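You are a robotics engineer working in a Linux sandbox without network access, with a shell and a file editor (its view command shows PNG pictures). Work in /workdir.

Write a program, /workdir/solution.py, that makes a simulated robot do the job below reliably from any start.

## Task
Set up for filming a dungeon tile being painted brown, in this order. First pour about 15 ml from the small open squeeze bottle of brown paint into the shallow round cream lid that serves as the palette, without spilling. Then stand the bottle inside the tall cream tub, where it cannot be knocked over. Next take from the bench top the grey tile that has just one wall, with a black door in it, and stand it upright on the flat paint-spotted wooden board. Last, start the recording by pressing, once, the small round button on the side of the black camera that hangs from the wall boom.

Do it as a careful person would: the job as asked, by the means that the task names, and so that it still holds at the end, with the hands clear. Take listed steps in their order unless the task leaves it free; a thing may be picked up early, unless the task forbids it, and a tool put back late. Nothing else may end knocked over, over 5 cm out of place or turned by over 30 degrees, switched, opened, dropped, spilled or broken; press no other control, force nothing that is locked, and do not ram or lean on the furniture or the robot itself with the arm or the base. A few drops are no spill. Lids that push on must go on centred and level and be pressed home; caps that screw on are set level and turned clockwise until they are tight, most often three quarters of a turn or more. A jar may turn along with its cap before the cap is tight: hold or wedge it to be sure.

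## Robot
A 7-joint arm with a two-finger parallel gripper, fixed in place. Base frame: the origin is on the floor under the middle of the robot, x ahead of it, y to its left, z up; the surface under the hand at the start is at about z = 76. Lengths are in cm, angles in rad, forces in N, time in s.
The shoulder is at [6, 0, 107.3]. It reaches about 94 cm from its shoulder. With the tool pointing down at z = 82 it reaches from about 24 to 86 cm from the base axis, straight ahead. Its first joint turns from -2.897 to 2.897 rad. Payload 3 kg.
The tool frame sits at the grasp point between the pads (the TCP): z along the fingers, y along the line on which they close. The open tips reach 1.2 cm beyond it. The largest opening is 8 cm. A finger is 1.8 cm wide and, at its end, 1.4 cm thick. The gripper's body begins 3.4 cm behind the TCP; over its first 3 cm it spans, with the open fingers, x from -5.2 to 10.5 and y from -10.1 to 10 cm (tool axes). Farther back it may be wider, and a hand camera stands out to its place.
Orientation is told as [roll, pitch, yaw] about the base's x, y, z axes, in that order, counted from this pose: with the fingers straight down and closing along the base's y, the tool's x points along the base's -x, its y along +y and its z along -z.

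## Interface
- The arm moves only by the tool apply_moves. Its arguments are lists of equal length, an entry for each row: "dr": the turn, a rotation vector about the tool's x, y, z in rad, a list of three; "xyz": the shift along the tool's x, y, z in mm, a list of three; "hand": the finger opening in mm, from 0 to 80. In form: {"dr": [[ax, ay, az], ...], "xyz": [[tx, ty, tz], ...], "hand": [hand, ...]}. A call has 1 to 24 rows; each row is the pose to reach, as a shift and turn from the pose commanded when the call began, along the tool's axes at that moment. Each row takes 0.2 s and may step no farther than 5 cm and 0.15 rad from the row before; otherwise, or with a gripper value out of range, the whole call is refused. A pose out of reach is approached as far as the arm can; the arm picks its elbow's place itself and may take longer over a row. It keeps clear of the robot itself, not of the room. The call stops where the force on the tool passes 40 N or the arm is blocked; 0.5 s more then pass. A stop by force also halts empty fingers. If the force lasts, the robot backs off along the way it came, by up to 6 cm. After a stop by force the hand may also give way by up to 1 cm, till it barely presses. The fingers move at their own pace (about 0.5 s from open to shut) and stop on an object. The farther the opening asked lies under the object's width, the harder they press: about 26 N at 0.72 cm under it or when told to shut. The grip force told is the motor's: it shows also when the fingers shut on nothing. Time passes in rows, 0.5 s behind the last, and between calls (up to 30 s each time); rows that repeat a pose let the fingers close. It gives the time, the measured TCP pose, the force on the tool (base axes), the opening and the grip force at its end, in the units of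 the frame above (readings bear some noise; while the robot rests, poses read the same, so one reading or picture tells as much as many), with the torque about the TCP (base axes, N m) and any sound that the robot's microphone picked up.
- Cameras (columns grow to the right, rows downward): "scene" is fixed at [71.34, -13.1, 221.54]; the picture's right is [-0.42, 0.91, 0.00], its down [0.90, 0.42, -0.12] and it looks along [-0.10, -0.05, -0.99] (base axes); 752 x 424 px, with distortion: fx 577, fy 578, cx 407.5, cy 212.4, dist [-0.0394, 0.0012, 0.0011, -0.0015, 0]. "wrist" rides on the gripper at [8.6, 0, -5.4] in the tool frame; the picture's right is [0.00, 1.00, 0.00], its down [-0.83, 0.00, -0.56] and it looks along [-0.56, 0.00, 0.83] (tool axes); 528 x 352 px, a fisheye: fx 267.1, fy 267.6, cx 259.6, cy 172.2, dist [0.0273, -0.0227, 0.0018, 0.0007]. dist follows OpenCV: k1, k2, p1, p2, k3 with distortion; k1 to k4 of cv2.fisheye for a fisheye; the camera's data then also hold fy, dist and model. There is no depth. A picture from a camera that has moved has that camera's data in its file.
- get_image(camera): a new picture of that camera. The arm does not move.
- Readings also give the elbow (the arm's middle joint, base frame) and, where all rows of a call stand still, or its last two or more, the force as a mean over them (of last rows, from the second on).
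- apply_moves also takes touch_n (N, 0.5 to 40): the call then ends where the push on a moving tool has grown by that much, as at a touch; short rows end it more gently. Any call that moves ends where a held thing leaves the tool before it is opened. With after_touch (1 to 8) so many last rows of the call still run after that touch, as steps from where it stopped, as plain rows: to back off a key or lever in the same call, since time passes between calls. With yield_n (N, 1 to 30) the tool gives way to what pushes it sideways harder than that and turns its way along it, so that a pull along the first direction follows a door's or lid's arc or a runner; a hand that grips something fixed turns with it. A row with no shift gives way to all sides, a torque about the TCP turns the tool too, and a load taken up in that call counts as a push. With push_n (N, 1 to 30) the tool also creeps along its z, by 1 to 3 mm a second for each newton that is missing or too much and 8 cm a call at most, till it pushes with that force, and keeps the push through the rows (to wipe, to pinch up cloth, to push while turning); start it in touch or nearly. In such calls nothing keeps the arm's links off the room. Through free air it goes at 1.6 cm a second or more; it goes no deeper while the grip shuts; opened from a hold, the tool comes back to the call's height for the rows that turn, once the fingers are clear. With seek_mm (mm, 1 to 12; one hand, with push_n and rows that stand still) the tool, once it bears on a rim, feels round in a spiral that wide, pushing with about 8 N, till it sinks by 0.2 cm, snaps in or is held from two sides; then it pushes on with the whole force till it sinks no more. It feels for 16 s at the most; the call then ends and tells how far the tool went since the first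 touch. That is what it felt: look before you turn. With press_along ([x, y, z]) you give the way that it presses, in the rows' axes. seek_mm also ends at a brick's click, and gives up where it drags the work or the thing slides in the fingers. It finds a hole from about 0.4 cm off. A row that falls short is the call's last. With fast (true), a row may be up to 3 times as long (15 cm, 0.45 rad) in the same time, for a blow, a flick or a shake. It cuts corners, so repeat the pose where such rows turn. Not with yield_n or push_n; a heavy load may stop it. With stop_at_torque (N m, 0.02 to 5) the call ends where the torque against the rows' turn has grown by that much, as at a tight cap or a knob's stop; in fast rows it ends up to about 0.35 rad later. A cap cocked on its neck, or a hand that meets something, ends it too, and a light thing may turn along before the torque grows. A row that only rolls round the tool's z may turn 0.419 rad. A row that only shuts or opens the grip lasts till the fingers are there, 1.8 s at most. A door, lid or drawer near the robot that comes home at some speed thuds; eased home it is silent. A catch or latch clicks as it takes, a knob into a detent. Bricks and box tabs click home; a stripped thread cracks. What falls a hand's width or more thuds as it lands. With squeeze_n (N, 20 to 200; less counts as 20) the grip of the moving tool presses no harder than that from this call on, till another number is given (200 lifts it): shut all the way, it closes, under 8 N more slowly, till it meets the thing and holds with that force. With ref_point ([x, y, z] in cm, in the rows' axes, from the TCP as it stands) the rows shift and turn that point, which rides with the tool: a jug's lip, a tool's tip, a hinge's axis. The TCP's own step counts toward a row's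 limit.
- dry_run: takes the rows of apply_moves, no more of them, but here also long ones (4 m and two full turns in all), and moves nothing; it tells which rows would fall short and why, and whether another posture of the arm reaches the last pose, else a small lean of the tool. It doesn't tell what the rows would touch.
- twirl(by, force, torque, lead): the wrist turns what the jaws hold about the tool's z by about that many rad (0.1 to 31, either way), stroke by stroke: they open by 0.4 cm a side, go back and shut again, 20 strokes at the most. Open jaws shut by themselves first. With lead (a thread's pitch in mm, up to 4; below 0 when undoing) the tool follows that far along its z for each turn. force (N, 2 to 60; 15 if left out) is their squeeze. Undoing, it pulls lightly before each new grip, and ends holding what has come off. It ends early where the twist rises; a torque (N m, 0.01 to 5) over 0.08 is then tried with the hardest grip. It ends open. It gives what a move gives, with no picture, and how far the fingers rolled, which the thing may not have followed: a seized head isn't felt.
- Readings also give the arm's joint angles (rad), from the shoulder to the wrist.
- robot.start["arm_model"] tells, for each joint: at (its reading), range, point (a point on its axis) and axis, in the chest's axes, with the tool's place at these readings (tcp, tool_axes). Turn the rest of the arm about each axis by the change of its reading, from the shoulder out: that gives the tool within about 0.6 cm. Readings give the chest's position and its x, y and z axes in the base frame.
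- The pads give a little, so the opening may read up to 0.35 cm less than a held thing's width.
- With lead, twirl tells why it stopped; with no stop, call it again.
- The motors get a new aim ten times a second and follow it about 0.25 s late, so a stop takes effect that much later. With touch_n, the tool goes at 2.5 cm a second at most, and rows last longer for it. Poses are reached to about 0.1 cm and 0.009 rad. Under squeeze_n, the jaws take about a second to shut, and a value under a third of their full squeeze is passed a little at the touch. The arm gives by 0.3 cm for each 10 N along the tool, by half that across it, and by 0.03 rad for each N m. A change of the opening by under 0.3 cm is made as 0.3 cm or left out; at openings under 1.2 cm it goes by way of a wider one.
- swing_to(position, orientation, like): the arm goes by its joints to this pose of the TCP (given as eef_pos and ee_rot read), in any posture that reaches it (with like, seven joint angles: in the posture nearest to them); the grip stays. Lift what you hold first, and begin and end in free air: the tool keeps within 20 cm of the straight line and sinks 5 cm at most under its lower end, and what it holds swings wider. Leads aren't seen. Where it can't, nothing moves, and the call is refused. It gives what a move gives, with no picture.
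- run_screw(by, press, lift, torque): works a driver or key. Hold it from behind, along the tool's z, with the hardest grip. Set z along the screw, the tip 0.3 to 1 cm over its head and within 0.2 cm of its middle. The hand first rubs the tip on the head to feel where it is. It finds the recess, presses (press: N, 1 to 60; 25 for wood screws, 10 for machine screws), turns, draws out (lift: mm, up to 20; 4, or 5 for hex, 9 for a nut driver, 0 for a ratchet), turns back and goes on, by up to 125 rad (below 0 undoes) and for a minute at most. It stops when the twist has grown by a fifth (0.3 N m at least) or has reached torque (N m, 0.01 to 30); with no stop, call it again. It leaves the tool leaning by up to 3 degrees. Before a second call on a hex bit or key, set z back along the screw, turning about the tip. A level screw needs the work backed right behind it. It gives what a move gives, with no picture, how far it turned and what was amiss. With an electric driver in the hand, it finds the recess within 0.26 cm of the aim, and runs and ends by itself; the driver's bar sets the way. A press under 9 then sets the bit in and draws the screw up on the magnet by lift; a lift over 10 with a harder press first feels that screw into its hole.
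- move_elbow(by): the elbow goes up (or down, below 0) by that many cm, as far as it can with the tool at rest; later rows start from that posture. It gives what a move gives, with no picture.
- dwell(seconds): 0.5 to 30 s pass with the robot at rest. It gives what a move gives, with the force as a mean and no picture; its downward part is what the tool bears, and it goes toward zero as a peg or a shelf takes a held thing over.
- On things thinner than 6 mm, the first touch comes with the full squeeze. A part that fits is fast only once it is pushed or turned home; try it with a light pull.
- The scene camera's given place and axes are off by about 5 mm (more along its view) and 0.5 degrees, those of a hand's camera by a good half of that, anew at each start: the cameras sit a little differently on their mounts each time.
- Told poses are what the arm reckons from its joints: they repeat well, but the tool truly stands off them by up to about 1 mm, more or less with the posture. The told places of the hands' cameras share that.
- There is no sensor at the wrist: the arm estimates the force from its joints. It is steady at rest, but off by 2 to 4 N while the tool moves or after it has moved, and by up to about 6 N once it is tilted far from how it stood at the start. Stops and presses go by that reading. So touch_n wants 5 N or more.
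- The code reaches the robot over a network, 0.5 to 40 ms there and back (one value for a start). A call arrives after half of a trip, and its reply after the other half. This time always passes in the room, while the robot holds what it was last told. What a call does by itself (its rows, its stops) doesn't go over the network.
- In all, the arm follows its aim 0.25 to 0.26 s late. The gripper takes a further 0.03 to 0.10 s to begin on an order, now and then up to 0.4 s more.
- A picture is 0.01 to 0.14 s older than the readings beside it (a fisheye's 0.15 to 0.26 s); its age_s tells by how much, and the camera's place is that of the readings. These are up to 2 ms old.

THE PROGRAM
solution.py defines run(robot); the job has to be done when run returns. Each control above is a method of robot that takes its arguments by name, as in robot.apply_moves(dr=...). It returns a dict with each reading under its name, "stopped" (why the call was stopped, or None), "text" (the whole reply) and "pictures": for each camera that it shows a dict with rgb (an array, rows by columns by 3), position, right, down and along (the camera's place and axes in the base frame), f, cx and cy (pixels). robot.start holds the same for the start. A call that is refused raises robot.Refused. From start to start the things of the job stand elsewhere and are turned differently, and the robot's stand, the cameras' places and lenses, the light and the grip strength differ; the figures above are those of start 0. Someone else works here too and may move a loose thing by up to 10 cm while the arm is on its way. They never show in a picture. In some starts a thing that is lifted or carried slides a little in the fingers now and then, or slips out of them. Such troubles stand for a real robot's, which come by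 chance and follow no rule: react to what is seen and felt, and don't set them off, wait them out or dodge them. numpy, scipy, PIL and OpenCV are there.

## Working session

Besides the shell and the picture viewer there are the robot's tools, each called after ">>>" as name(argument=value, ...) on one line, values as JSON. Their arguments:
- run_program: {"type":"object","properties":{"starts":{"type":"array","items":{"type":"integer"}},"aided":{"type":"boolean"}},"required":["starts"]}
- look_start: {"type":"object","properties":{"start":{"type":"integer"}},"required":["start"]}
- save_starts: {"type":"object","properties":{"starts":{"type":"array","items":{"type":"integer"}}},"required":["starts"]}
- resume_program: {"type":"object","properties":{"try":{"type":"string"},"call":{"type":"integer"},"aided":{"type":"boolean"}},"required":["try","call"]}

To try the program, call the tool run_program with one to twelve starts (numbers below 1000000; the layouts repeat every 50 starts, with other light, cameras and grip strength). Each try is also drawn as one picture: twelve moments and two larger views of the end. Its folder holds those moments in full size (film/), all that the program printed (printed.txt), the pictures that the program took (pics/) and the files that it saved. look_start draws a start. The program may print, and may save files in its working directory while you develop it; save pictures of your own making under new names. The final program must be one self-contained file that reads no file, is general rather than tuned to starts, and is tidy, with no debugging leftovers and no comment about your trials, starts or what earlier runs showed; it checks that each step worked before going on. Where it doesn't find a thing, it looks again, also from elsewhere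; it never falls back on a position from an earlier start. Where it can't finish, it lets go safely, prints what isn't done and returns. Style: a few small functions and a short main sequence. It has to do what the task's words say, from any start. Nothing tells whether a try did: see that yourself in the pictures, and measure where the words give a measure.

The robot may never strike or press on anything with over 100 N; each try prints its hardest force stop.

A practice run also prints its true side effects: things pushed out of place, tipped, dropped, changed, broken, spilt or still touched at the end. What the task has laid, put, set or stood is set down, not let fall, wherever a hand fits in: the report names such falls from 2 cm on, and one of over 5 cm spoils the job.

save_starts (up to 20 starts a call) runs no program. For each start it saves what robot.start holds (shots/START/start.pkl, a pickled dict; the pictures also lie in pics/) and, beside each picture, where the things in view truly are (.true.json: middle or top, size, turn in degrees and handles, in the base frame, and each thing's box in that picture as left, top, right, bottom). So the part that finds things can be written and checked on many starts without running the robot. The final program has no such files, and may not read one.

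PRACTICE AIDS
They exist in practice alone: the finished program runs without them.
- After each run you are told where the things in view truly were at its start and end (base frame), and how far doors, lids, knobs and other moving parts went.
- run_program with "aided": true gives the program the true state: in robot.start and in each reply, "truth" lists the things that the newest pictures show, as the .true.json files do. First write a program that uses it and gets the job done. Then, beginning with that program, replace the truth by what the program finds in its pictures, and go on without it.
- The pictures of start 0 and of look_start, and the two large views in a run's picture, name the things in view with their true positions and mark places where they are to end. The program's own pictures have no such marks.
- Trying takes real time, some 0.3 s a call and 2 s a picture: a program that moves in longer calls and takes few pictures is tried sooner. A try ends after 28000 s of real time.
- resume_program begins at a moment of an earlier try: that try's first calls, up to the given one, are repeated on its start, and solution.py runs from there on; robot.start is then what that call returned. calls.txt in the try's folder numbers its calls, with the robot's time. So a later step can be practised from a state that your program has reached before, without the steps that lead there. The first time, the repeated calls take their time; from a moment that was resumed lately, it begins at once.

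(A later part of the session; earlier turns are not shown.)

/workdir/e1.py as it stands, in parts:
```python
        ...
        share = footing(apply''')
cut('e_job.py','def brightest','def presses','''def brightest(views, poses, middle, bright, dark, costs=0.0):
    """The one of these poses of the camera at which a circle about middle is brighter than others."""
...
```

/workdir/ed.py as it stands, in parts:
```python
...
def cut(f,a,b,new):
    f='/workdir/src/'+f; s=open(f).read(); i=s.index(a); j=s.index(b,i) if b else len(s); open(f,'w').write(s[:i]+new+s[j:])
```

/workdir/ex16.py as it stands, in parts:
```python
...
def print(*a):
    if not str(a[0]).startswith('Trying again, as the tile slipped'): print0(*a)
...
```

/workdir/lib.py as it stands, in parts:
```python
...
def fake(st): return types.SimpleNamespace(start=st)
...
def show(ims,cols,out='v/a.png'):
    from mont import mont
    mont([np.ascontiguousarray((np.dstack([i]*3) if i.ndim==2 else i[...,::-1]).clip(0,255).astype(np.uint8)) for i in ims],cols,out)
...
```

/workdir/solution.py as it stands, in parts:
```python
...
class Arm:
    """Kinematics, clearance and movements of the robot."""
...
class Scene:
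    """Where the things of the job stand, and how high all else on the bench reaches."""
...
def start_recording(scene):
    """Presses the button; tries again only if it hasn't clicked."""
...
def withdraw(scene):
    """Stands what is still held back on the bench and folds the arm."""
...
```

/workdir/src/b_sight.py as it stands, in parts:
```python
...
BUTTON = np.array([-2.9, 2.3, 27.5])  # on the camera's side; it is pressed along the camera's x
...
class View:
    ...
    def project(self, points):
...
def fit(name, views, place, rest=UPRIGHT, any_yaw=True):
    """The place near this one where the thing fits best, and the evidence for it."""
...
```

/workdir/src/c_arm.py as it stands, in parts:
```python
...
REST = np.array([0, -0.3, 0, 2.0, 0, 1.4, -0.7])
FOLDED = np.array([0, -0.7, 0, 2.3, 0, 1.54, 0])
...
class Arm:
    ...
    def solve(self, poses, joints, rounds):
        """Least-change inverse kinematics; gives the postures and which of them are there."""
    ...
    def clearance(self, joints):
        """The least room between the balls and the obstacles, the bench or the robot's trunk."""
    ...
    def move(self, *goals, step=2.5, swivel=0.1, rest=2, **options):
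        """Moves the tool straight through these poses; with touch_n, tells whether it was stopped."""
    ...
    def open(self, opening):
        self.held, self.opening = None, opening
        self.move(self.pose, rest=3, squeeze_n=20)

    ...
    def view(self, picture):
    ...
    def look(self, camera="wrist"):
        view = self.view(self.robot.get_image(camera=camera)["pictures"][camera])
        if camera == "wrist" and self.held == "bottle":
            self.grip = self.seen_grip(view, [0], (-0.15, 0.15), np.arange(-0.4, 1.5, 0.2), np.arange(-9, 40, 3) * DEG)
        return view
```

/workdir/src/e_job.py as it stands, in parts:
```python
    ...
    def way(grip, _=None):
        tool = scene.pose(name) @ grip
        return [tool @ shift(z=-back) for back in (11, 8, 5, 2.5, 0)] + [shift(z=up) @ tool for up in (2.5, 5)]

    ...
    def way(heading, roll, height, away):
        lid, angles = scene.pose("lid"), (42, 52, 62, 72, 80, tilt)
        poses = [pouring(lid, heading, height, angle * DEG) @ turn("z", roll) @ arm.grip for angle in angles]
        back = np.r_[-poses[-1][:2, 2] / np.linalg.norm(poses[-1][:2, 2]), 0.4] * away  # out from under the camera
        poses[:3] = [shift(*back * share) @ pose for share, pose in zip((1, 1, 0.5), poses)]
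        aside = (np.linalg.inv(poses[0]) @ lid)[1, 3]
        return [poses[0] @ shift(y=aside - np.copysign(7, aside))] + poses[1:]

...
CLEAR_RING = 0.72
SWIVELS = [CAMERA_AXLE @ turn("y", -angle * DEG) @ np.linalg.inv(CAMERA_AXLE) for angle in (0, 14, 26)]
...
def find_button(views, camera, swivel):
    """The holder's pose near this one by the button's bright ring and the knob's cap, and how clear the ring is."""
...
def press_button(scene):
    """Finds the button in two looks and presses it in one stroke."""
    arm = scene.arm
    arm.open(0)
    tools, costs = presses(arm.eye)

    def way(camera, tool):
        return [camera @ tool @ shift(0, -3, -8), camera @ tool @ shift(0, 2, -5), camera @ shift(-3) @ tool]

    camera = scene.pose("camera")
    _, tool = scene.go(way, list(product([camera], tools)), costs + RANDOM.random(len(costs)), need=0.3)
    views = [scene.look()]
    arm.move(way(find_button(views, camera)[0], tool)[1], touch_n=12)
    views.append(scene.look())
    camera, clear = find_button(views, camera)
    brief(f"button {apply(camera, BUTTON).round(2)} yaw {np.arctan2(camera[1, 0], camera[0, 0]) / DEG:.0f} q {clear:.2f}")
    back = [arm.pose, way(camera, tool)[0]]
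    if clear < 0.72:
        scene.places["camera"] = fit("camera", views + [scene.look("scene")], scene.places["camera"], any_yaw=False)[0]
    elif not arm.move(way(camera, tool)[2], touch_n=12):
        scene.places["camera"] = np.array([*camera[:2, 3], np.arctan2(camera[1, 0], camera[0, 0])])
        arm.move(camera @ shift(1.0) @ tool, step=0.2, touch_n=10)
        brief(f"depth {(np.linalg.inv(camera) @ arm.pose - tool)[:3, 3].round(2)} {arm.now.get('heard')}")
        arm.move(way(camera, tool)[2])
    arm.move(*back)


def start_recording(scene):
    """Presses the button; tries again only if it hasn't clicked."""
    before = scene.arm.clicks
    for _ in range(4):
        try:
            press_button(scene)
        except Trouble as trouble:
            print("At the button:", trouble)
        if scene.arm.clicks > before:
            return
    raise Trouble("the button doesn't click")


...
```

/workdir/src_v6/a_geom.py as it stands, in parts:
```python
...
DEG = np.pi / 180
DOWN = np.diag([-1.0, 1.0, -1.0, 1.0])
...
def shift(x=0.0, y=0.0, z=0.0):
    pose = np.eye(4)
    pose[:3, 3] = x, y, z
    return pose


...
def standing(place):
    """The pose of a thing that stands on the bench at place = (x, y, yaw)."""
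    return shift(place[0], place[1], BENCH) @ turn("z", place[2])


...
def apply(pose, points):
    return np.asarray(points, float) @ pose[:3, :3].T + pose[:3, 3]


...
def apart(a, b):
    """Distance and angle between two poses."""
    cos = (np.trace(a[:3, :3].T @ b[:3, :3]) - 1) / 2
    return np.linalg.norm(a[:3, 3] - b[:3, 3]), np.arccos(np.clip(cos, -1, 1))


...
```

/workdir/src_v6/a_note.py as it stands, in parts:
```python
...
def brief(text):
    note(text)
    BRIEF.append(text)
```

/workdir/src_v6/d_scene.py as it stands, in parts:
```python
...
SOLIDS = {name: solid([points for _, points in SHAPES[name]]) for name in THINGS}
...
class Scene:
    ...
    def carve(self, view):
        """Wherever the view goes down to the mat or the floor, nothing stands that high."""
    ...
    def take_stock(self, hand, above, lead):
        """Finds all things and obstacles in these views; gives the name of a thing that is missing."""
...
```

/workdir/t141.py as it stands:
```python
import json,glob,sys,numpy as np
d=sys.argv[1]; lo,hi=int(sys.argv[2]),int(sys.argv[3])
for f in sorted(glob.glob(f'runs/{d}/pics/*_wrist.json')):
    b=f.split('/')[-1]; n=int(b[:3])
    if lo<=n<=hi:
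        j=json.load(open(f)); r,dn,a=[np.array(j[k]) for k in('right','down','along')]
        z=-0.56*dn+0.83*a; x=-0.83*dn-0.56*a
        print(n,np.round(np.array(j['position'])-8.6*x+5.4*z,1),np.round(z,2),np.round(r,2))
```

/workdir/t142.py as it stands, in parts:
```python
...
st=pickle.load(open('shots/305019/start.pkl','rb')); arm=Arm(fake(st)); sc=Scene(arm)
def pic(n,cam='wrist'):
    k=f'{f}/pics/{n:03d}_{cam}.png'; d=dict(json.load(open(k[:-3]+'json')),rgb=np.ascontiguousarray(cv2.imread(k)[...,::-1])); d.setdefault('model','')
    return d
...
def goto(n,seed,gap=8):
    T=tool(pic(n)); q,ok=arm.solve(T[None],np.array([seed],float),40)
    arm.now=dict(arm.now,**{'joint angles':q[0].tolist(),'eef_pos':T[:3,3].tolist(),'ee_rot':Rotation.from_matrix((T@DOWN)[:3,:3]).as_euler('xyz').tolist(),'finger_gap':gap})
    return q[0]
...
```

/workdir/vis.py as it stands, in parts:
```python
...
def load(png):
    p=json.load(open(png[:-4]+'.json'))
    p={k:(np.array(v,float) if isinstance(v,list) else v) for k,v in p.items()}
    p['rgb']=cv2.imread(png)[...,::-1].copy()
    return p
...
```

```bash
cd /workdir && export OMP_NUM_THREADS=1 OPENBLAS_NUM_THREADS=1 && cat > /tmp/e.py <<'EOF'
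from ed import *
cut('e_job.py','    arm.move(way(find_button(views, camera)[0], tool)[1], touch_n=12)','def start_recording','''    arm.move(way(find_button(views, camera, SWIVELS[0])[0], tool)[1], touch_n=12)
    views.append(scene.look())
    for swivel in SWIVELS:
        holder, clear = find_button(views, camera, swivel)
        if clear > CLEAR_RING:
            break
    brief(f"button {apply(holder @ swivel, BUTTON).round(2)} yaw {np.arctan2(holder[1, 0], holder[0, 0]) / DEG:.0f} q {clear:.2f} swivel {apart(swivel, np.eye(4))[1] / DEG:.0f}")
    body, back = holder @ swivel, [arm.pose, way(holder, tool)[0]]
    if clear <= CLEAR_RING:
        scene.places["camera"] = fit("camera", views + [scene.look("scene")], scene.places["camera"], any_yaw=False)[0]
    elif not arm.move(way(body, tool)[2], touch_n=12):
        scene.places["camera"] = np.array([*holder[:2, 3], np.arctan2(holder[1, 0], holder[0, 0])])
        arm.move(body @ shift(1.0) @ tool, step=0.2, touch_n=10)
        brief(f"depth {(np.linalg.inv(body) @ arm.pose - tool)[:3, 3].round(2)} {arm.now.get('heard')}")
        arm.move(way(body, tool)[2])
    arm.move(*back)


''')
EOF
PYTHONPATH=. python3 /tmp/e.py && cat > t144.py <<'EOF'
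from t142 import *
places,rests,_,_=pickle.load(open('/tmp/sc305.pkl','rb'))
for pair in ((201,204),(210,212),(222,224),(230,232)):
    V=[]
    for n in pair:
        goto(n,[0.9,0,0,2.2,0,1.5,0],0); V.append(arm.view(pic(n)))
    for k,sw in enumerate(SWIVELS):
        t=time.time(); c,clear=find_button(V,standing(places['camera']),sw); print(pair,k,apply(c@sw,BUTTON).round(2),np.degrees(np.arctan2(c[1,0],c[0,0])).round(1),round(clear,2),c[2,3].round(2),round(time.time()-t,1))
q=np.array([[-0.412,0.717,0.944,2.239,-1.428,1.546,0.892]]); arm.now=dict(arm.now,finger_gap=3.0)
arm.obstacles=cKDTree(apply(standing(places['camera']),SOLIDS['camera'])); print('room at the block',arm.clearance(q))
EOF
python3 t144.py
```

```text
(201, 204) 0 [ 53.48  24.16 103.25] -12.1 0.03 75.75 0.2
(201, 204) 1 [ 54.8   24.89 102.92] -31.1 0.91 75.92 0.2
(201, 204) 2 [ 54.82  24.91 102.89] -24.1 0.87 76.3 0.2
(210, 212) 0 [ 54.15  24.21 103.1 ] -12.1 0.05 75.6 0.2
(210, 212) 1 [ 54.84  24.9  102.92] -32.1 0.93 75.92 0.2
(210, 212) 2 [ 54.82  24.91 102.94] -23.1 0.88 76.35 0.2
(222, 224) 0 [ 54.63  24.27 103.1 ] -32.1 -0.0 75.6 0.2
(222, 224) 1 [ 54.84  24.9  102.92] -31.1 0.91 75.92 0.2
(222, 224) 2 [ 54.82  24.91 102.94] -23.1 0.86 76.35 0.1
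(230, 232) 0 [ 54.08  24.19 103.1 ] -12.1 0.02 75.6 0.2
(230, 232) 1 [ 54.8   24.89 102.92] -31.1 0.92 75.92 0.2
(230, 232) 2 [ 54.94  24.91 102.89] -23.1 0.88 76.3 0.2
room at the block [-1.08409601]
```

```bash
cd /workdir && export OMP_NUM_THREADS=1 OPENBLAS_NUM_THREADS=1 && python3 mkfinal.py final_v4.py && python3 - <<'EOF'
import pickle,base64,zlib,numpy as np
from t142 import *
places,rests,heights,cups=pickle.load(open('/tmp/sc305.pkl','rb'))
places['bottle']=np.array([64.8,60.4,0.]); places['tile']=np.array([33.4,19.5,-0.75])
L=lambda x:np.asarray(x).tolist()
st0={k:st[k] for k in ('arm_model','chest position','eef_pos','ee_rot','finger_gap','joint angles')}
w=st['pictures']['wrist']; s=st['pictures']['scene']
state=dict(st0=st0,wrist={k:L(w[k]) for k in('position','along')},scene={k:L(s[k]) for k in('position','along')},
  misplaced=L(arm.misplaced),places={k:L(v) for k,v in places.items()},rests={k:L(v) for k,v in rests.items()},heights=L(heights),cups=[L(c) for c in cups])
blob=base64.b64encode(zlib.compress(json.dumps(state,default=L).encode())).decode()
open('solution.py','w').write(open('final_v4.py').read()+f'''

def run(robot):
    import json, zlib, base64, types
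    S = json.loads(zlib.decompress(base64.b64decode("{blob}")))
    start = dict(S["st0"], pictures=dict(wrist=S["wrist"], scene={{k: np.array(v) for k, v in S["scene"].items()}}))
    Arm.mount_error = lambda self, view: np.array(S["misplaced"])
    global View
    real, View = View, lambda *a: None
    scene = Scene(Arm(types.SimpleNamespace(start=start)))
    View = real
    arm = scene.arm
    arm.robot, arm.now = robot, robot.start
    scene.places = {{k: np.array(v) for k, v in S["places"].items()}}
    scene.rests = {{k: np.array(v) for k, v in S["rests"].items()}}
    scene.heights, scene.cups = np.array(S["heights"]), [np.array(c) for c in S["cups"]]
    start_recording(scene)
    print("clicks", arm.clicks)
    withdraw(scene)
''')
EOF
python3 -m py_compile solution.py && echo ok
```

```text
1347 lines
unused arg _ 966
unused arg _ 966
ok
```

>>> resume_program(try="087_start305019", call=161)

```text
start 305019: the program ran to its end; ended at 342 s after 16 calls; force stops 0; side effects: none; picture: runs/092_start305019/film.png
truly, at the start (base frame, cm): earth stone paint bottle middle [47.8, 58.0, 81.1], turned -26.0 degrees; palette lid middle [53.1, 12.0, 76.9], turned 52.0 degrees; cream mixing tub middle [64.8, 60.5, 80.0], turned -174.0 degrees; single doorway tile middle [21.5, 65.3, 78.9], turned 2.0 degrees; drying board middle [33.4, 19.9, 76.3], turned 151.0 degrees; overhead camera middle [55.6, 21.7, 102.7], turned to -35.0 degrees (shut -35.0, open 35.0)
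truly, at the end (base frame, cm): earth stone paint bottle middle [64.8, 60.4, 81.5], turned -56.0 degrees; palette lid middle [53.1, 12.0, 76.9], turned 52.0 degrees; cream mixing tub middle [65.2, 60.5, 80.0], turned -174.0 degrees; single doorway tile middle [33.3, 19.5, 79.5], turned -44.0 degrees; drying board middle [33.4, 19.9, 76.3], turned 151.0 degrees; overhead camera middle [55.6, 21.7, 102.7], turned to -18.4 degrees (shut -35.0, open 35.0)
truly, parts that move: overhead camera turns from -35 (shut) to 35 (open) degrees: -35 at the start, -35 to -18.4 on the way, -18.4 at the end; centre unit first drawer slides from 0 (shut) to 110 (open) mm: -0 at the start, -0 to -0 on the way, -0 at the end; overhead camera record key slides from 0 (shut) to 2 (open) mm: -0 at the start, -0 to 1.3 on the way, -0 at the end
clicks 1
```

```bash
cd /workdir && cp final_v4.py solution.py
```

```text
(no output)
```

>>> run_program(starts=[613412,177527,842069,391234,556739,907849,264146,730922,118466,485298,652774,329548])

```text
start 613412: the program ran to its end; ended at 536 s after 281 calls; force stops 0; side effects: none; picture: runs/093_start613412/film.png
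truly, at the start (base frame, cm): earth stone paint bottle middle [63.3, -6.6, 81.1], turned 60.0 degrees; palette lid middle [70.7, -34.6, 76.9], turned -130.0 degrees; cream mixing tub middle [91.9, 2.3, 80.0], turned -94.0 degrees; single doorway tile middle [61.6, 25.5, 78.9], turned -124.0 degrees; drying board middle [42.3, 7.2, 76.3], turned -173.0 degrees; overhead camera middle [54.6, -24.0, 102.7], turned to -35.0 degrees (shut -35.0, open 35.0)
truly, at the end (base frame, cm): earth stone paint bottle middle [91.5, 3.5, 81.5], turned -22.0 degrees; palette lid middle [70.7, -34.6, 76.9], turned -130.0 degrees; cream mixing tub middle [91.9, 2.3, 80.0], turned -94.0 degrees; single doorway tile middle [42.3, 7.8, 79.5], turned -98.0 degrees; drying board middle [42.3, 7.2, 76.3], turned -173.0 degrees; overhead camera middle [54.6, -24.0, 102.7], turned to -34.2 degrees (shut -35.0, open 35.0)
truly, parts that move: overhead camera turns from -35 (shut) to 35 (open) degrees: -35 at the start, -35 to -34.2 on the way, -34.2 at the end; overhead camera record key slides from 0 (shut) to 2 (open) mm: -0 at the start, -0 to 1.5 on the way, -0 at the end; centre unit first drawer slides from 0 (shut) to 110 (open) mm: -0 at the start, -0 to -0 on the way, -0 at the end; camera boom turns from -12 (shut) to 75 (open) degrees: -12 at the start, -12 to -12 on the way, -12 at the end; centre unit sixth drawer slides from 0 (shut) to 110 (open) mm: 0 at the start, 0 to 0 on the way, 0 at the end; centre unit fifth drawer slides from 0 (shut) to 110 (open) mm: 0 at the start, 0 to 0 on the way, 0 at the end; centre unit fourth drawer slides from 0 (shut) to 110 (open) mm: 0 at the start, 0 to 0 on the way, 0 at the end; centre unit third drawer slides from 0 (shut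) to 110 (open) mm: 0 at the start, 0 to 0 on the way, 0 at the end
Trying again, as the bottle slipped out of the fingers.
Trying again, as the bottle slipped out of the fingers.
The lid holds 13 ml, or a little more.

start 177527: the program ran to its end; ended at 475 s after 236 calls; force stops 0; side effects: castle grey tipped; castle grey was pushed out of place; picture: runs/093_start177527/film.png
truly, at the start (base frame, cm): earth stone paint bottle middle [41.2, 78.4, 81.1], turned -116.0 degrees; palette lid middle [56.5, 43.6, 76.9], turned 168.0 degrees; cream mixing tub middle [30.5, 80.5, 80.0], turned -136.0 degrees; single doorway tile middle [5.4, 75.9, 78.9], turned 19.0 degrees; drying board middle [26.1, 54.0, 76.3], turned 137.0 degrees; overhead camera middle [34.4, 42.9, 102.7], turned to -35.0 degrees (shut -35.0, open 35.0)
truly, at the end (base frame, cm): earth stone paint bottle middle [30.6, 80.5, 81.5], turned -39.0 degrees; palette lid middle [55.7, 44.5, 76.9], turned 174.0 degrees; cream mixing tub middle [30.5, 80.5, 80.0], turned -136.0 degrees; single doorway tile middle [26.2, 53.9, 79.5], turned 2.0 degrees; drying board middle [26.1, 54.0, 76.3], turned 137.0 degrees; overhead camera middle [34.4, 42.9, 102.7], turned to -35.0 degrees (shut -35.0, open 35.0)
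truly, parts that move: overhead camera turns from -35 (shut) to 35 (open) degrees: -35 at the start, -35 to -35 on the way, -35 at the end; spare toggle switch turns from -20 (shut) to 20 (open) degrees: -20 at the start, -20 to -20 on the way, -20 at the end; camera boom turns from -12 (shut) to 75 (open) degrees: -12 at the start, -12 to -12 on the way, -12 at the end; tripod camera shutter key slides from 0 (shut) to 2 (open) mm: -0 at the start, -0 to -0 on the way, -0 at the end; tripod camera record key slides from 0 (shut) to 2 (open) mm: -0 at the start, -0 to -0 on the way, -0 at the end; overhead camera record key slides from 0 (shut) to 2 (open) mm: -0 at the start, -0 to 1.3 on the way, -0 at the end
Trying again, as the arm was stopped: stopped in row 6: the arm was blocked (hand on something outside); the commanded pose is now the measured one.
The lid holds 18 ml, or a little more.

start 842069: the program ran to its end; ended at 229 s after 116 calls; force stops 0; side effects: none; picture: runs/093_start842069/film.png
truly, at the start (base frame, cm): earth stone paint bottle middle [47.8, 58.0, 81.1], turned -26.0 degrees; palette lid middle [53.1, 12.0, 76.9], turned 52.0 degrees; cream mixing tub middle [64.8, 60.5, 80.0], turned -174.0 degrees; single doorway tile middle [21.6, 65.3, 78.9], turned 2.0 degrees; drying board middle [33.4, 19.9, 76.3], turned 151.0 degrees; overhead camera middle [55.6, 21.6, 102.7], turned to -35.0 degrees (shut -35.0, open 35.0)
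truly, at the end (base frame, cm): earth stone paint bottle middle [64.6, 60.3, 81.5], turned 48.0 degrees; palette lid middle [53.1, 12.0, 76.9], turned 52.0 degrees; cream mixing tub middle [64.8, 60.5, 80.0], turned -174.0 degrees; single doorway tile middle [33.5, 19.5, 79.5], turned 16.0 degrees; drying board middle [33.4, 19.9, 76.3], turned 151.0 degrees; overhead camera middle [55.6, 21.6, 102.7], turned to -34.8 degrees (shut -35.0, open 35.0)
truly, parts that move: overhead camera turns from -35 (shut) to 35 (open) degrees: -35 at the start, -35 to -34.8 on the way, -34.8 at the end; overhead camera record key slides from 0 (shut) to 2 (open) mm: -0 at the start, -0 to 1.4 on the way, -0 at the end; centre unit first drawer slides from 0 (shut) to 110 (open) mm: -0 at the start, -0 to -0 on the way, -0 at the end
The lid holds 16 ml, or a little more.

start 391234: the program ran to its end; ended at 555 s after 210 calls; force stops 0; side effects: none; picture: runs/093_start391234/film.png
truly, at the start (base frame, cm): earth stone paint bottle middle [25.8, 42.1, 81.1], turned 85.0 degrees; palette lid middle [57.9, 45.3, 76.9], turned -19.0 degrees; cream mixing tub middle [31.5, 86.9, 80.0], turned 46.0 degrees; single doorway tile middle [5.8, 75.2, 78.9], turned 28.0 degrees; drying board middle [7.8, 50.2, 76.3], turned 165.0 degrees; coiled steel cable middle [58.2, -1.2, 105.7]; overhead camera middle [34.4, 42.9, 102.7], turned to -35.0 degrees (shut -35.0, open 35.0); crumpled grey mailer bag middle [74.9, 3.9, 107.4], its own corners [[65.0, 5.9, 105.8], [74.3, -5.6, 106.2], [84.6, 2.3, 105.6], [75.2, 13.8, 106.2]], 70% lying open; spare toggle switch middle [68.1, -4.7, 109.3], turned to -20.0 degrees (shut -20.0, open 20.0); castle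 grey paint bottle cap middle [59.4, 31.8, 87.5], turned -105.0 degrees; spare switch box middle [69.3, -6.4, 106.8], turned -45.0 degrees; castle grey paint bottle middle [59.4, 31.8, 81.2], turned -105.0 degrees; tripod camera middle [71.7, 27.4, 82.5], turned -45.0 degrees; long narrow carton middle [75.1, -11.9, 112.1], turned -45.0 degrees; used paper towel middle [37.9, 22.3, 76.4], its own corners [[41.7, 31.6, 76.9], [28.1, 21.7, 76.0], [34.2, 12.9, 76.4], [47.6, 22.8, 76.3]], 100% lying open
truly, at the end (base frame, cm): earth stone paint bottle middle [31.4, 87.1, 81.5], turned -141.0 degrees; palette lid middle [57.9, 45.3, 76.9], turned -19.0 degrees; cream mixing tub middle [31.5, 86.9, 80.0], turned 46.0 degrees; single doorway tile middle [7.7, 50.1, 79.5], turned 30.0 degrees; drying board middle [7.8, 50.2, 76.3], turned 165.0 degrees; overhead camera middle [34.4, 42.9, 102.7], turned to -35.0 degrees (shut -35.0, open 35.0)
truly, parts that move: overhead camera turns from -35 (shut) to 35 (open) degrees: -35 at the start, -35 to -35 on the way, -35 at the end; spare toggle switch turns from -20 (shut) to 20 (open) degrees: -20 at the start, -20 to -20 on the way, -20 at the end; camera boom turns from -12 (shut) to 75 (open) degrees: -12 at the start, -12 to -12 on the way, -12 at the end; wing unit fourth drawer slides from 0 (shut) to 110 (open) mm: 0 at the start, 0 to 0 on the way, 0 at the end; wing unit third drawer slides from 0 (shut) to 110 (open) mm: 0 at the start, 0 to 0 on the way, 0 at the end; wing unit second drawer slides from 0 (shut) to 110 (open) mm: 0 at the start, 0 to 0 on the way, 0 at the end; tripod camera record key slides from 0 (shut) to 2 (open) mm: -0 at the start, -0 to -0 on the way, -0 at the end; tripod camera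 shutter key slides from 0 (shut) to 2 (open) mm: -0 at the start, -0 to -0 on the way, -0 at the end
Trying again, as the bottle slipped out of the fingers.
The lid holds 15 ml, or a little more.

start 556739: the program ran to its end; ended at 339 s after 176 calls; force stops 0; side effects: none; picture: runs/093_start556739/film.png
truly, at the start (base frame, cm): earth stone paint bottle middle [72.2, 30.1, 81.1], turned 173.0 degrees; palette lid middle [72.4, 2.6, 76.9], turned -156.0 degrees; cream mixing tub middle [74.8, 37.5, 80.0], turned -89.0 degrees; single doorway tile middle [63.3, 52.8, 78.9], turned -150.0 degrees; drying board middle [49.0, 39.9, 76.3], turned 105.0 degrees; overhead camera middle [54.6, 16.0, 102.7], turned to -35.0 degrees (shut -35.0, open 35.0)
truly, at the end (base frame, cm): earth stone paint bottle middle [74.8, 37.6, 81.5], turned -123.0 degrees; palette lid middle [72.4, 2.6, 76.9], turned -156.0 degrees; cream mixing tub middle [74.8, 37.5, 80.0], turned -89.0 degrees; single doorway tile middle [48.9, 39.9, 79.5], turned -151.0 degrees; drying board middle [49.0, 39.9, 76.3], turned 105.0 degrees; overhead camera middle [54.6, 16.0, 102.7], turned to -35.0 degrees (shut -35.0, open 35.0)
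truly, parts that move: overhead camera turns from -35 (shut) to 35 (open) degrees: -35 at the start, -35 to -35 on the way, -35 at the end; spare toggle switch turns from -20 (shut) to 20 (open) degrees: -20 at the start, -20 to -20 on the way, -20 at the end; camera boom turns from -12 (shut) to 75 (open) degrees: -12 at the start, -12 to -12 on the way, -12 at the end; tripod camera shutter key slides from 0 (shut) to 2 (open) mm: -0 at the start, -0 to -0 on the way, -0 at the end; tripod camera record key slides from 0 (shut) to 2 (open) mm: -0 at the start, -0 to -0 on the way, -0 at the end; overhead camera record key slides from 0 (shut) to 2 (open) mm: -0 at the start, -0 to 1.3 on the way, -0 at the end
The lid holds 15 ml, or a little more.

start 907849: the program ran to its end; ended at 612 s after 305 calls; force stops 0; side effects: none; picture: runs/093_start907849/film.png
truly, at the start (base frame, cm): earth stone paint bottle middle [73.3, 41.0, 81.1], turned 66.0 degrees; palette lid middle [69.6, -5.4, 76.9], turned -103.0 degrees; cream mixing tub middle [83.6, 40.6, 80.0], turned -108.0 degrees; single doorway tile middle [69.0, 28.4, 78.9], turned 0.0 degrees; drying board middle [48.4, 19.6, 76.3], turned 84.0 degrees; overhead camera record key middle [56.3, 8.9, 103.5], slid to -0.0 (shut 0.0, open 0.2); overhead camera middle [54.6, 6.0, 102.7], turned to -35.0 degrees (shut -35.0, open 35.0)
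truly, at the end (base frame, cm): earth stone paint bottle middle [83.7, 40.2, 81.5], turned -154.0 degrees; palette lid middle [69.6, -5.4, 76.9], turned -103.0 degrees; cream mixing tub middle [83.6, 40.6, 80.0], turned -108.0 degrees; single doorway tile middle [48.6, 19.5, 79.5], turned 7.0 degrees; drying board middle [48.4, 19.6, 76.3], turned 84.0 degrees; overhead camera middle [54.6, 6.0, 102.7], turned to -35.0 degrees (shut -35.0, open 35.0)
truly, parts that move: overhead camera record key slides from 0 (shut) to 2 (open) mm: -0 at the start, -0 to 1.4 on the way, -0 at the end; overhead camera turns from -35 (shut) to 35 (open) degrees: -35 at the start, -35 to -35 on the way, -35 at the end; spare toggle switch turns from -20 (shut) to 20 (open) degrees: -20 at the start, -20 to -20 on the way, -20 at the end; camera boom turns from -12 (shut) to 75 (open) degrees: -12 at the start, -12 to -12 on the way, -12 at the end; near unit first drawer slides from 0 (shut) to 110 (open) mm: 0 at the start, 0 to 0 on the way, 0 at the end
The lid holds 13 ml, or a little more.

start 264146: the program ran to its end; ended at 303 s after 144 calls; force stops 0; side effects: none; picture: runs/093_start264146/film.png
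truly, at the start (base frame, cm): earth stone paint bottle middle [55.5, 11.4, 81.1], turned -127.0 degrees; palette lid middle [86.4, -3.7, 76.9], turned 33.0 degrees; cream mixing tub middle [72.6, 25.1, 80.0], turned 138.0 degrees; single doorway tile middle [61.7, 60.9, 78.9], turned -117.0 degrees; drying board middle [54.0, 40.1, 76.3], turned -17.0 degrees; overhead camera middle [64.6, 6.0, 102.7], turned to -35.0 degrees (shut -35.0, open 35.0)
truly, at the end (base frame, cm): earth stone paint bottle middle [73.3, 25.6, 81.5], turned -153.0 degrees; palette lid middle [86.4, -3.7, 76.9], turned 33.0 degrees; cream mixing tub middle [72.6, 25.1, 80.0], turned 138.0 degrees; single doorway tile middle [54.0, 40.4, 79.5], turned -137.0 degrees; drying board middle [54.0, 40.1, 76.3], turned -17.0 degrees; overhead camera record key middle [66.3, 8.9, 103.5], slid to -0.0 (shut 0.0, open 0.2)
truly, parts that move: overhead camera turns from -35 (shut) to 35 (open) degrees: -35 at the start, -35 to -35 on the way, -35 at the end; spare toggle switch turns from -20 (shut) to 20 (open) degrees: -20 at the start, -20 to -20 on the way, -20 at the end; overhead camera record key slides from 0 (shut) to 2 (open) mm: -0 at the start, -0 to 1.3 on the way, -0 at the end; camera boom turns from -12 (shut) to 75 (open) degrees: -12 at the start, -12 to -12 on the way, -12 at the end; tripod camera shutter key slides from 0 (shut) to 2 (open) mm: -0 at the start, -0 to -0 on the way, -0 at the end; tripod camera record key slides from 0 (shut) to 2 (open) mm: -0 at the start, -0 to -0 on the way, -0 at the end; wing unit fourth drawer slides from 0 (shut) to 110 (open) mm: 0 at the start, 0 to 0 on the way, 0 at the end
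The lid holds 14 ml, or a little more.

start 730922: the program ran to its end; ended at 349 s after 186 calls; force stops 0; side effects: none; picture: runs/093_start730922/film.png
truly, at the start (base frame, cm): earth stone paint bottle middle [47.8, 42.0, 81.1], turned 128.0 degrees; palette lid middle [57.1, 17.1, 76.9], turned 48.0 degrees; cream mixing tub middle [68.8, 61.7, 80.0], turned -33.0 degrees; single doorway tile middle [24.4, 43.6, 78.9], turned 154.0 degrees; drying board middle [32.5, 20.9, 76.3], turned 120.0 degrees; overhead camera middle [55.6, 21.6, 102.7], turned to -35.0 degrees (shut -35.0, open 35.0)
truly, at the end (base frame, cm): earth stone paint bottle middle [68.8, 61.5, 81.5], turned 117.0 degrees; palette lid middle [57.1, 17.1, 76.9], turned 48.0 degrees; cream mixing tub middle [68.8, 61.7, 80.0], turned -33.0 degrees; single doorway tile middle [32.6, 20.8, 79.5], turned -75.0 degrees; drying board middle [32.5, 20.9, 76.3], turned 120.0 degrees; overhead camera record key middle [54.7, 24.9, 103.5], slid to -0.0 (shut 0.0, open 0.2)
truly, parts that move: overhead camera turns from -35 (shut) to 35 (open) degrees: -35 at the start, -35 to -35 on the way, -35 at the end; overhead camera record key slides from 0 (shut) to 2 (open) mm: -0 at the start, -0 to 1.4 on the way, -0 at the end; tripod camera shutter key slides from 0 (shut) to 2 (open) mm: -0 at the start, -0 to -0 on the way, -0 at the end; tripod camera record key slides from 0 (shut) to 2 (open) mm: -0 at the start, -0 to -0 on the way, -0 at the end; spare toggle switch turns from -20 (shut) to 20 (open) degrees: -20 at the start, -20 to -20 on the way, -20 at the end; centre unit first drawer slides from 0 (shut) to 110 (open) mm: -0 at the start, -0 to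 -0 on the way, -0 at the end; centre unit second drawer slides from 0 (shut) to 110 (open) mm: 0 at the start, 0 to 0 on the way, 0 at the end; centre unit third drawer slides from 0 (shut) to 110 (open) mm: 0 at the start, 0 to 0 on the way, 0 at the end
Trying again, as the bottle slipped out of the fingers.
The lid holds 19 ml, or a little more.

start 118466: the program ran to its end; ended at 318 s after 160 calls; force stops 0; side effects: none; picture: runs/093_start118466/film.png
truly, at the start (base frame, cm): earth stone paint bottle middle [45.3, 31.3, 81.1], turned -49.0 degrees; palette lid middle [69.6, 1.1, 76.9], turned -45.0 degrees; cream mixing tub middle [84.6, 34.3, 80.0], turned 112.0 degrees; single doorway tile middle [62.4, 9.4, 78.9], turned -139.0 degrees; drying board middle [76.2, 22.1, 76.3], turned 141.0 degrees; overhead camera middle [76.8, 7.5, 102.7], turned to -35.0 degrees (shut -35.0, open 35.0)
truly, at the end (base frame, cm): earth stone paint bottle middle [84.3, 34.3, 81.5], turned -135.0 degrees; palette lid middle [69.6, 1.1, 76.9], turned -45.0 degrees; cream mixing tub middle [84.6, 34.3, 80.0], turned 112.0 degrees; single doorway tile middle [76.5, 22.3, 79.5], turned 96.0 degrees; drying board middle [76.2, 22.1, 76.3], turned 141.0 degrees
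truly, parts that move: overhead camera turns from -35 (shut) to 35 (open) degrees: -35 at the start, -35 to -34.3 on the way, -34.3 at the end; tripod camera shutter key slides from 0 (shut) to 2 (open) mm: -0 at the start, -0 to -0 on the way, -0 at the end; centre unit first drawer slides from 0 (shut) to 110 (open) mm: -0 at the start, -0 to -0 on the way, -0 at the end; overhead camera record key slides from 0 (shut) to 2 (open) mm: -0 at the start, -0 to 1.3 on the way, -0 at the end
The lid holds 14 ml, or a little more.

start 485298: the program ran to its end; ended at 392 s after 204 calls; force stops 0; side effects: none; picture: runs/093_start485298/film.png
truly, at the start (base frame, cm): earth stone paint bottle middle [45.6, 77.7, 81.1], turned 6.0 degrees; palette lid middle [55.1, 40.3, 76.9], turned 162.0 degrees; cream mixing tub middle [14.5, 82.6, 80.0], turned -172.0 degrees; single doorway tile middle [28.4, 61.1, 78.9], turned 68.0 degrees; drying board middle [19.5, 45.3, 76.3], turned 152.0 degrees; overhead camera middle [54.0, 59.6, 102.7], turned to -35.0 degrees (shut -35.0, open 35.0)
truly, at the end (base frame, cm): earth stone paint bottle middle [14.5, 82.4, 81.5], turned 66.0 degrees; palette lid middle [55.1, 40.3, 76.9], turned 161.0 degrees; cream mixing tub middle [14.5, 82.6, 80.0], turned -172.0 degrees; single doorway tile middle [19.7, 45.2, 79.5], turned 62.0 degrees; drying board middle [19.5, 45.3, 76.3], turned 152.0 degrees
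truly, parts that move: overhead camera turns from -35 (shut) to 35 (open) degrees: -35 at the start, -35 to -34.9 on the way, -34.9 at the end; camera boom turns from -12 (shut) to 75 (open) degrees: -12 at the start, -12 to -12 on the way, -12 at the end; overhead camera record key slides from 0 (shut) to 2 (open) mm: -0 at the start, -0 to 1.4 on the way, -0 at the end
Trying again, as the lid has left its place.
The lid holds 14 ml, or a little more.

start 652774: the program ran to its end; ended at 240 s after 120 calls; force stops 0; side effects: none; picture: runs/093_start652774/film.png
truly, at the start (base frame, cm): earth stone paint bottle middle [31.9, 56.2, 81.1], turned -120.0 degrees; palette lid middle [56.5, 41.5, 76.9], turned 133.0 degrees; cream mixing tub middle [73.0, 57.1, 80.0], turned 151.0 degrees; single doorway tile middle [51.6, 61.1, 78.9], turned -68.0 degrees; drying board middle [21.5, 42.9, 76.3], turned 13.0 degrees; overhead camera middle [55.6, 21.6, 102.7], turned to -35.0 degrees (shut -35.0, open 35.0)
truly, at the end (base frame, cm): earth stone paint bottle middle [73.1, 57.3, 81.5], turned 136.0 degrees; palette lid middle [56.5, 41.5, 76.9], turned 133.0 degrees; cream mixing tub middle [73.0, 57.1, 80.0], turned 151.0 degrees; single doorway tile middle [21.3, 42.8, 79.5], turned -78.0 degrees; drying board middle [21.5, 42.9, 76.3], turned 13.0 degrees; overhead camera record key middle [54.7, 24.9, 103.5], slid to -0.0 (shut 0.0, open 0.2); overhead camera middle [55.6, 21.6, 102.7], turned to -35.0 degrees (shut -35.0, open 35.0)
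truly, parts that move: overhead camera turns from -35 (shut) to 35 (open) degrees: -35 at the start, -35 to -35 on the way, -35 at the end; overhead camera record key slides from 0 (shut) to 2 (open) mm: -0 at the start, -0 to 1.4 on the way, -0 at the end; centre unit first drawer slides from 0 (shut) to 110 (open) mm: -0 at the start, -0 to -0 on the way, -0 at the end; centre unit second drawer slides from 0 (shut) to 110 (open) mm: 0 at the start, 0 to 0 on the way, 0 at the end
The lid holds 13 ml, or a little more.

start 329548: the program ran to its end; ended at 222 s after 112 calls; force stops 0; side effects: none; picture: runs/093_start329548/film.png
truly, at the start (base frame, cm): earth stone paint bottle middle [45.6, 77.7, 81.1], turned 6.0 degrees; palette lid middle [55.1, 40.3, 76.9], turned 162.0 degrees; cream mixing tub middle [14.5, 82.6, 80.0], turned -172.0 degrees; single doorway tile middle [28.4, 61.1, 78.9], turned 68.0 degrees; drying board middle [19.5, 45.3, 76.3], turned 152.0 degrees
truly, at the end (base frame, cm): earth stone paint bottle middle [14.3, 82.4, 81.5], turned 66.0 degrees; palette lid middle [55.1, 40.3, 76.9], turned 161.0 degrees; cream mixing tub middle [14.5, 82.6, 80.0], turned -172.0 degrees; single doorway tile middle [19.5, 45.3, 79.5], turned 62.0 degrees; drying board middle [19.5, 45.3, 76.3], turned 152.0 degrees
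truly, parts that move: overhead camera turns from -35 (shut) to 35 (open) degrees: -35 at the start, -35 to -34.9 on the way, -34.9 at the end; overhead camera record key slides from 0 (shut) to 2 (open) mm: -0 at the start, -0 to 1.5 on the way, -0 at the end
The lid holds 15 ml, or a little more.
```

```bash
cd /workdir && python3 t141.py 093_start177527 0 150; awk '$1<110{printf "%s:%s:%s ", $1,$2,substr($4,1,2)}' runs/093_start177527/calls.txt; ls runs/093_start177527/film | tr '\n' ' '
```

```text
0 [  5.3  41.5 125.1] [ 0. -0. -1.] [-0.  1. -0.]
6 [ 20.2  30.4 123.3] [-0.  0. -1.] [-0.92  0.4   0.  ]
11 [ 36.4  13.9 123.3] [ 0.  0. -1.] [-0.79  0.61 -0.  ]
16 [  3.3  33.5 123.3] [-0.  0. -1.] [-0.92  0.4   0.  ]
22 [ 27.4  25.8 123.3] [-0.  0. -1.] [-0.88  0.48  0.  ]
26 [  9.2  33.4 123.3] [-0.    0.01 -1.  ] [-0.96  0.29  0.  ]
35 [34.2 74.2 91.2] [ 0.63  0.36 -0.69] [-0.5   0.86 -0.  ]
37 [37.8 76.6 86.9] [ 0.62  0.36 -0.69] [-0.5   0.87  0.  ]
41 [41.  78.5 83.6] [ 0.62  0.36 -0.7 ] [-0.5   0.87 -0.  ]
53 [51.9 43.2 91.1] [-0.39  0.06 -0.92] [-0.88  0.27  0.39]
59 [59.6 46.6 91.2] [ 0.23  0.31 -0.92] [-0.43 -0.82 -0.38]
65 [61.6 42.6 86.4] [ 0.11 -0.19 -0.98] [ 0.83 -0.52  0.2 ]
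68 [57.4 45.2 81.8] [ 0.54  0.23 -0.81] [ 0.72 -0.63  0.29]
71 [57.4 45.3 81.1] [ 0.59  0.29 -0.75] [ 0.69 -0.67  0.28]
75 [57.4 45.1 81.1] [ 0.6   0.29 -0.75] [ 0.69 -0.66  0.3 ]
81 [61.4 42.5 86.5] [ 0.1  -0.21 -0.97] [ 0.83 -0.52  0.2 ]
92 [56.  47.9 87.4] [-0.14  0.36 -0.92] [-0.21  0.9   0.38]
97 [53.2 40.6 87.2] [-0.37 -0.04 -0.93] [-0.8  -0.5   0.34]
105 [61.6 42.4 86.5] [ 0.12 -0.17 -0.98] [ 0.83 -0.52  0.19]
108 [57.4 45.1 81.7] [ 0.56  0.28 -0.78] [ 0.72 -0.63  0.29]
111 [57.3 45.  81.1] [ 0.64  0.36 -0.68] [ 0.69 -0.67  0.29]
114 [57.3 45.  81.1] [ 0.64  0.36 -0.68] [ 0.69 -0.67  0.29]
120 [61.3 42.4 86.5] [ 0.14 -0.15 -0.98] [ 0.83 -0.52  0.19]
131 [56.  47.8 87.5] [-0.15  0.36 -0.92] [-0.21  0.9   0.38]
136 [54.4 31.7 88.6] [ 0.17  0.11 -0.98] [0.72 0.67 0.19]
138 [55.5 45.2 81.7] [-0.12  0.62 -0.77] [0.8  0.52 0.29]
1:1.8:sw 2:3.2:sw 3:4.6:sw 4:5.7:dw 5:5.7:ge 6:5.8:ge 7:11.2:sw 8:12.2:dw 9:12.3:ge 10:12.3:ge 11:14.3:sw 12:15.9:sw 13:17.0:dw 14:17.0:ge 15:17.1:ge 16:39.8:sw 17:41.2:sw 18:42.2:dw 19:42.2:ge 20:42.3:ge 21:44.2:sw 22:45.2:dw 23:45.2:ge 24:45.3:ge 25:76.6:ap 26:78.9:sw 27:80.4:sw 28:81.9:sw 29:82.9:dw 30:83.0:ge 31:85.0:ap 32:85.0:ge 33:88.3:ap 34:91.5:ap 35:91.5:ge 36:93.3:ap 37:102.1:sw 38:103.8:sw 39:105.5:sw 40:106.8:sw 41:109.0:sw 42:111.5:sw 43:112.5:dw 44:112.6:ge 45:115.5:sw 46:116.7:sw 47:117.8:sw 48:118.9:dw 49:118.9:ge 50:125.0:sw 51:126.4:sw 52:128.0:sw 53:129.0:dw 54:129.1:ge 55:132.7:ap 56:132.7:ge 57:134.9:ap 58:139.4:dw 59:139.5:ge 60:141.3:ap 61:145.8:dw 62:145.8:ge 63:151.1:dw 64:153.5:ap 65:156.2:ap 66:157.9:ap 67:157.9:ge 68:161.9:sw 69:163.4:sw 70:165.0:sw 71:166.5:sw 72:168.0:sw 73:169.6:sw 74:171.1:sw 75:172.1:dw 76:172.1:ge 77:175.2:sw 78:176.5:sw 79:177.9:sw 80:178.9:dw 81:179.0:ge 82:184.6:sw 83:186.1:sw 84:187.6:sw 85:190.0:sw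 86:191.1:sw 87:192.2:dw 88:192.2:ge 89:196.0:ap 90:196.0:ge 91:198.3:ap 92:202.8:dw 93:202.8:ge 94:208.2:dw 95:208.2:ge 96:213.3:dw 97:215.6:ap 98:218.3:ap 99:220.1:ap 100:220.1:ge 101:225.5:sw 102:227.2:sw 103:228.8:sw 104:230.3:sw 105:231.9:sw 106:233.5:sw 107:235.1:sw 108:236.8:sw 109:237.8:dw 00_0s.png 01_12s.png 02_42s.png 03_88s.png 04_109s.png 05_141s.png 06_171s.png 07_220s.png 08_264s.png 09_330s.png 10_392s.png 11_475s.png 
```

View /workdir/runs/093_start177527/film.png

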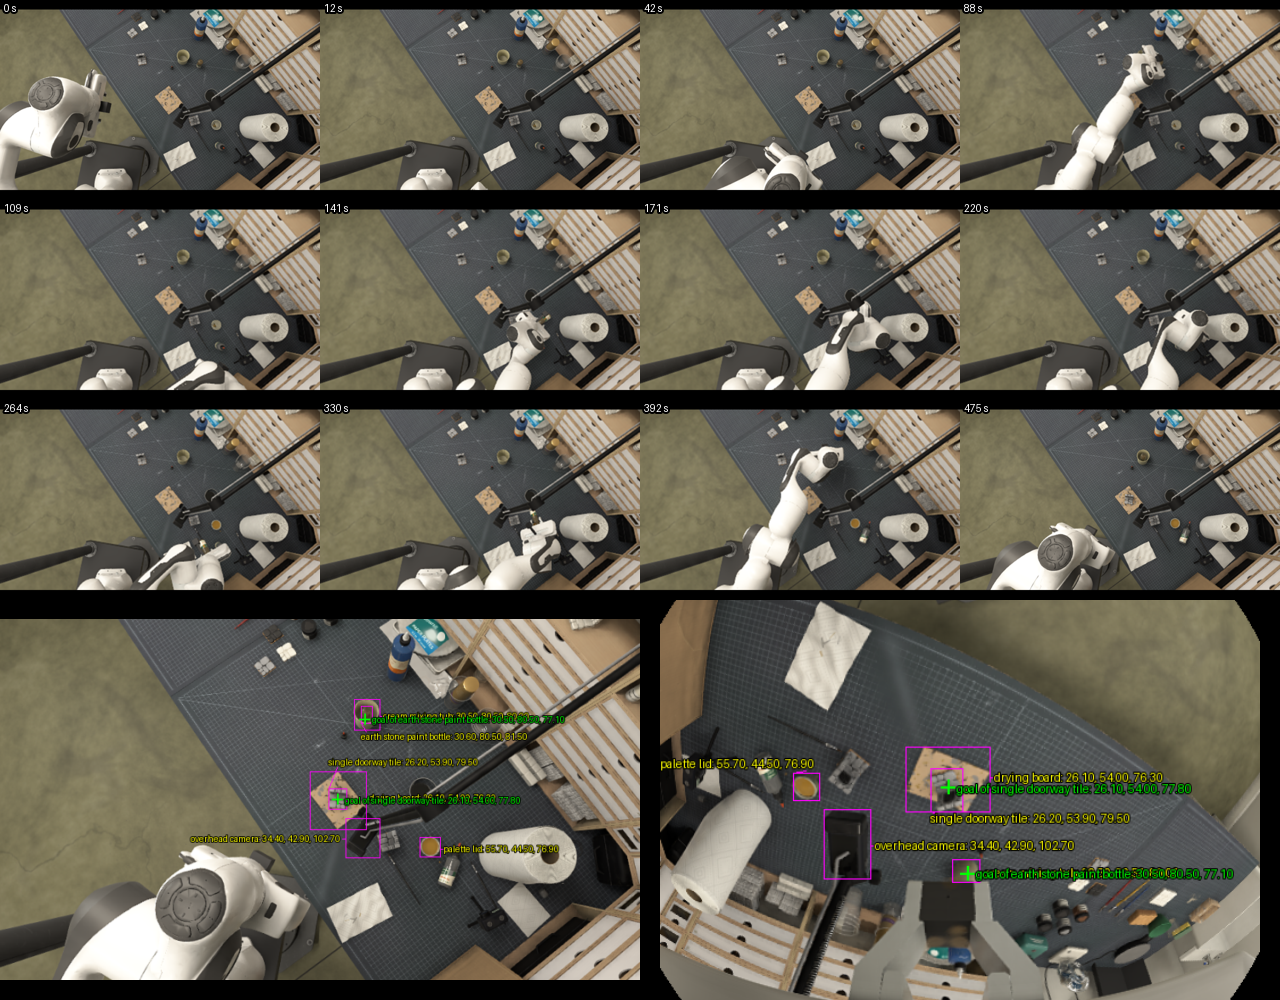

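>>> save_starts(starts=[177527])

```text
shots/177527: start.pkl, pics/000_scene.true.json, pics/000_wrist.true.json
```

```bash
cd /workdir && export OMP_NUM_THREADS=1 OPENBLAS_NUM_THREADS=1 && sed -n '/    def carve/,/    def look/p' src/d_scene.py; cat > rp.py <<'EOF'
# offline replay of an unaided try from its saved pictures
from lib import *
class Replay:
    def __init__(s,run,start):
        s.f=f'runs/{run}_start{start}'; s.st=pickle.load(open(f'shots/{start}/start.pkl','rb')); s.arm=Arm(fake(s.st)); s.sc=Scene(s.arm); s.T0=s.arm.pose
        s.ns=sorted(int(k[-13:-10]) for k in glob.glob(s.f+'/pics/*_wrist.png'))
    def pic(s,n,cam='wrist'):
        k=f'{s.f}/pics/{n:03d}_{cam}.png'; d=dict(json.load(open(k[:-3]+'json')),rgb=np.ascontiguousarray(cv2.imread(k)[...,::-1])); d.setdefault('model',''); return d
    def tool(s,n):
        C=lambda q:np.r_[np.c_[np.transpose([q['right'],q['down'],q['along']]),q['position']],[[0,0,0,1]]]
        return C(s.pic(n))@np.linalg.inv(C(s.st['pictures']['wrist']))@s.T0
    def goto(s,n,gap=8,seed=FOLDED):
        T=s.tool(n); arm=s.arm; q,ok=arm.solve(T[None],np.array([seed+[np.arctan2(T[1,3],T[0,3]-6),0,0,0,0,0,0]]),40)
        arm.now=dict(arm.now,**{'joint angles':q[0].tolist(),'eef_pos':T[:3,3].tolist(),'ee_rot':Rotation.from_matrix((T@DOWN)[:3,:3]).as_euler('xyz').tolist(),'finger_gap':gap})
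        return arm.view(s.pic(n))
    def survey(s,ns,lead=1.1):
        hand,above=[],[]
        for n in ns: hand.append(s.goto(n)); above.append(s.arm.view(s.pic(n+1,'scene')))
        return s.sc.take_stock(hand,above[-2:],lead)
EOF
cat > t145.py <<'EOF'
from rp import *
R=Replay('093',177527); sc=R.sc
print(R.survey((6,11,16,22,26)))
def H(): return sc.heights[115+56:115+64,115+28:115+37]
print(H().round(1))
for n in [n for n in R.ns if 26<n<=136]:
    b=H().copy(); sc.carve(R.goto(n,3.0 if n>37 else 8,REST))
    if (b!=H()).any(): print(n,'max',H().max().round(1),'at the cap',H()[2:6,3:6].max().round(1))
print(H().round(1))
v=R.goto(136,3.0,REST); ims=[]
for n in (53,97,136):
    v=R.goto(n,3.0,REST); im=v.camera['rgb'].copy()
    for z in range(0,16,3):
        u,w=v.project(np.array([59.4,31.8,76.+z])); cv2.circle(im,(int(u),int(w)),1,(0,255,0),-1)
    ims.append(im)
show(ims,3)
EOF
python3 t145.py
```

```text
    def carve(self, view):
        """Wherever the view goes down to the mat or the floor, nothing stands that high."""
        view = self.unblock(view, [name for name in self.places if name != "board"])
        free = (view.fitness("mat") + view.fitness("floor")) * view.open > 0.06 + view.fitness("black")
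        disc = cv2.getStructuringElement(cv2.MORPH_ELLIPSE, (5, 5))
        free = np.pad(cv2.erode(cv2.medianBlur(np.uint8(free), 7), disc), 1)
        for level in self.levels:
            rows, columns = np.nonzero(self.heights > level)
            points = self.cells[rows, columns] + (0, 0, level)
            u, v = np.clip(view.project(points) + 1.5, 0, np.array(free.shape[::-1]) - 1).astype(int).T
            steep = view.eye[2] - points[:, 2] > np.tan(15 * DEG) * np.linalg.norm((points - view.eye)[:, :2], axis=1)
            clear = steep & (free[v, u] > 0)
            self.heights[rows[clear], columns[clear]] = level

    def unblock(self, view, names=("camera",)):
        """Leaves out of a view what these things and the one in the hand hide."""
        arm = self.arm
        poses = {name: self.pose(name) for name in names}
        if arm.held:
            poses[arm.held] = arm.pose @ np.linalg.inv(arm.grip)
        return view.without([apply(pose, (points[:, None] + ball(0, 0.3)[::7]).reshape(-1, 3))
                             for name, pose in poses.items() for _, points in SHAPES[name]])

    def look(self, camera="wrist"):
None
[[ 0.   0.   0.   0.   0.   0.   0.   0.   0. ]
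 [ 0.   0.  18.  16.5 12.   0.   0.   0.   0. ]
 [ 0.  12.  16.5 16.5 15.  10.5  0.   0.   0. ]
 [ 0.   9.  13.5 15.  15.  10.5  4.5  0.   0. ]
 [ 0.   6.  10.5 15.  15.  12.   0.   0.   0. ]
 [ 0.   4.5  7.5  9.  10.5  7.5  0.   0.   0. ]
 [ 0.   0.   3.   7.5  7.5  0.   0.   0.   0. ]
 [ 0.   0.   0.   1.5  3.   0.   0.   0.   0. ]]
53 max 10.5 at the cap 10.5
59 max 10.5 at the cap 10.5
65 max 10.5 at the cap 10.5
105 max 10.5 at the cap 10.5
120 max 10.5 at the cap 10.5
[[ 0.   0.   0.   0.   0.   0.   0.   0.   0. ]
 [ 0.   0.   0.   1.5  0.   0.   0.   0.   0. ]
 [ 0.   0.   1.5  0.   3.   3.   0.   0.   0. ]
 [ 0.   0.   4.5  1.5  3.   1.5  3.   0.   0. ]
 [ 0.   0.   0.   0.   1.5  1.5  0.   0.   0. ]
 [ 0.   0.   7.5  3.  10.5  0.   0.   0.   0. ]
 [ 0.   0.   1.5  1.5  3.   0.   0.   0.   0. ]
 [ 0.   0.   0.   1.5  3.   0.   0.   0.   0. ]]
```

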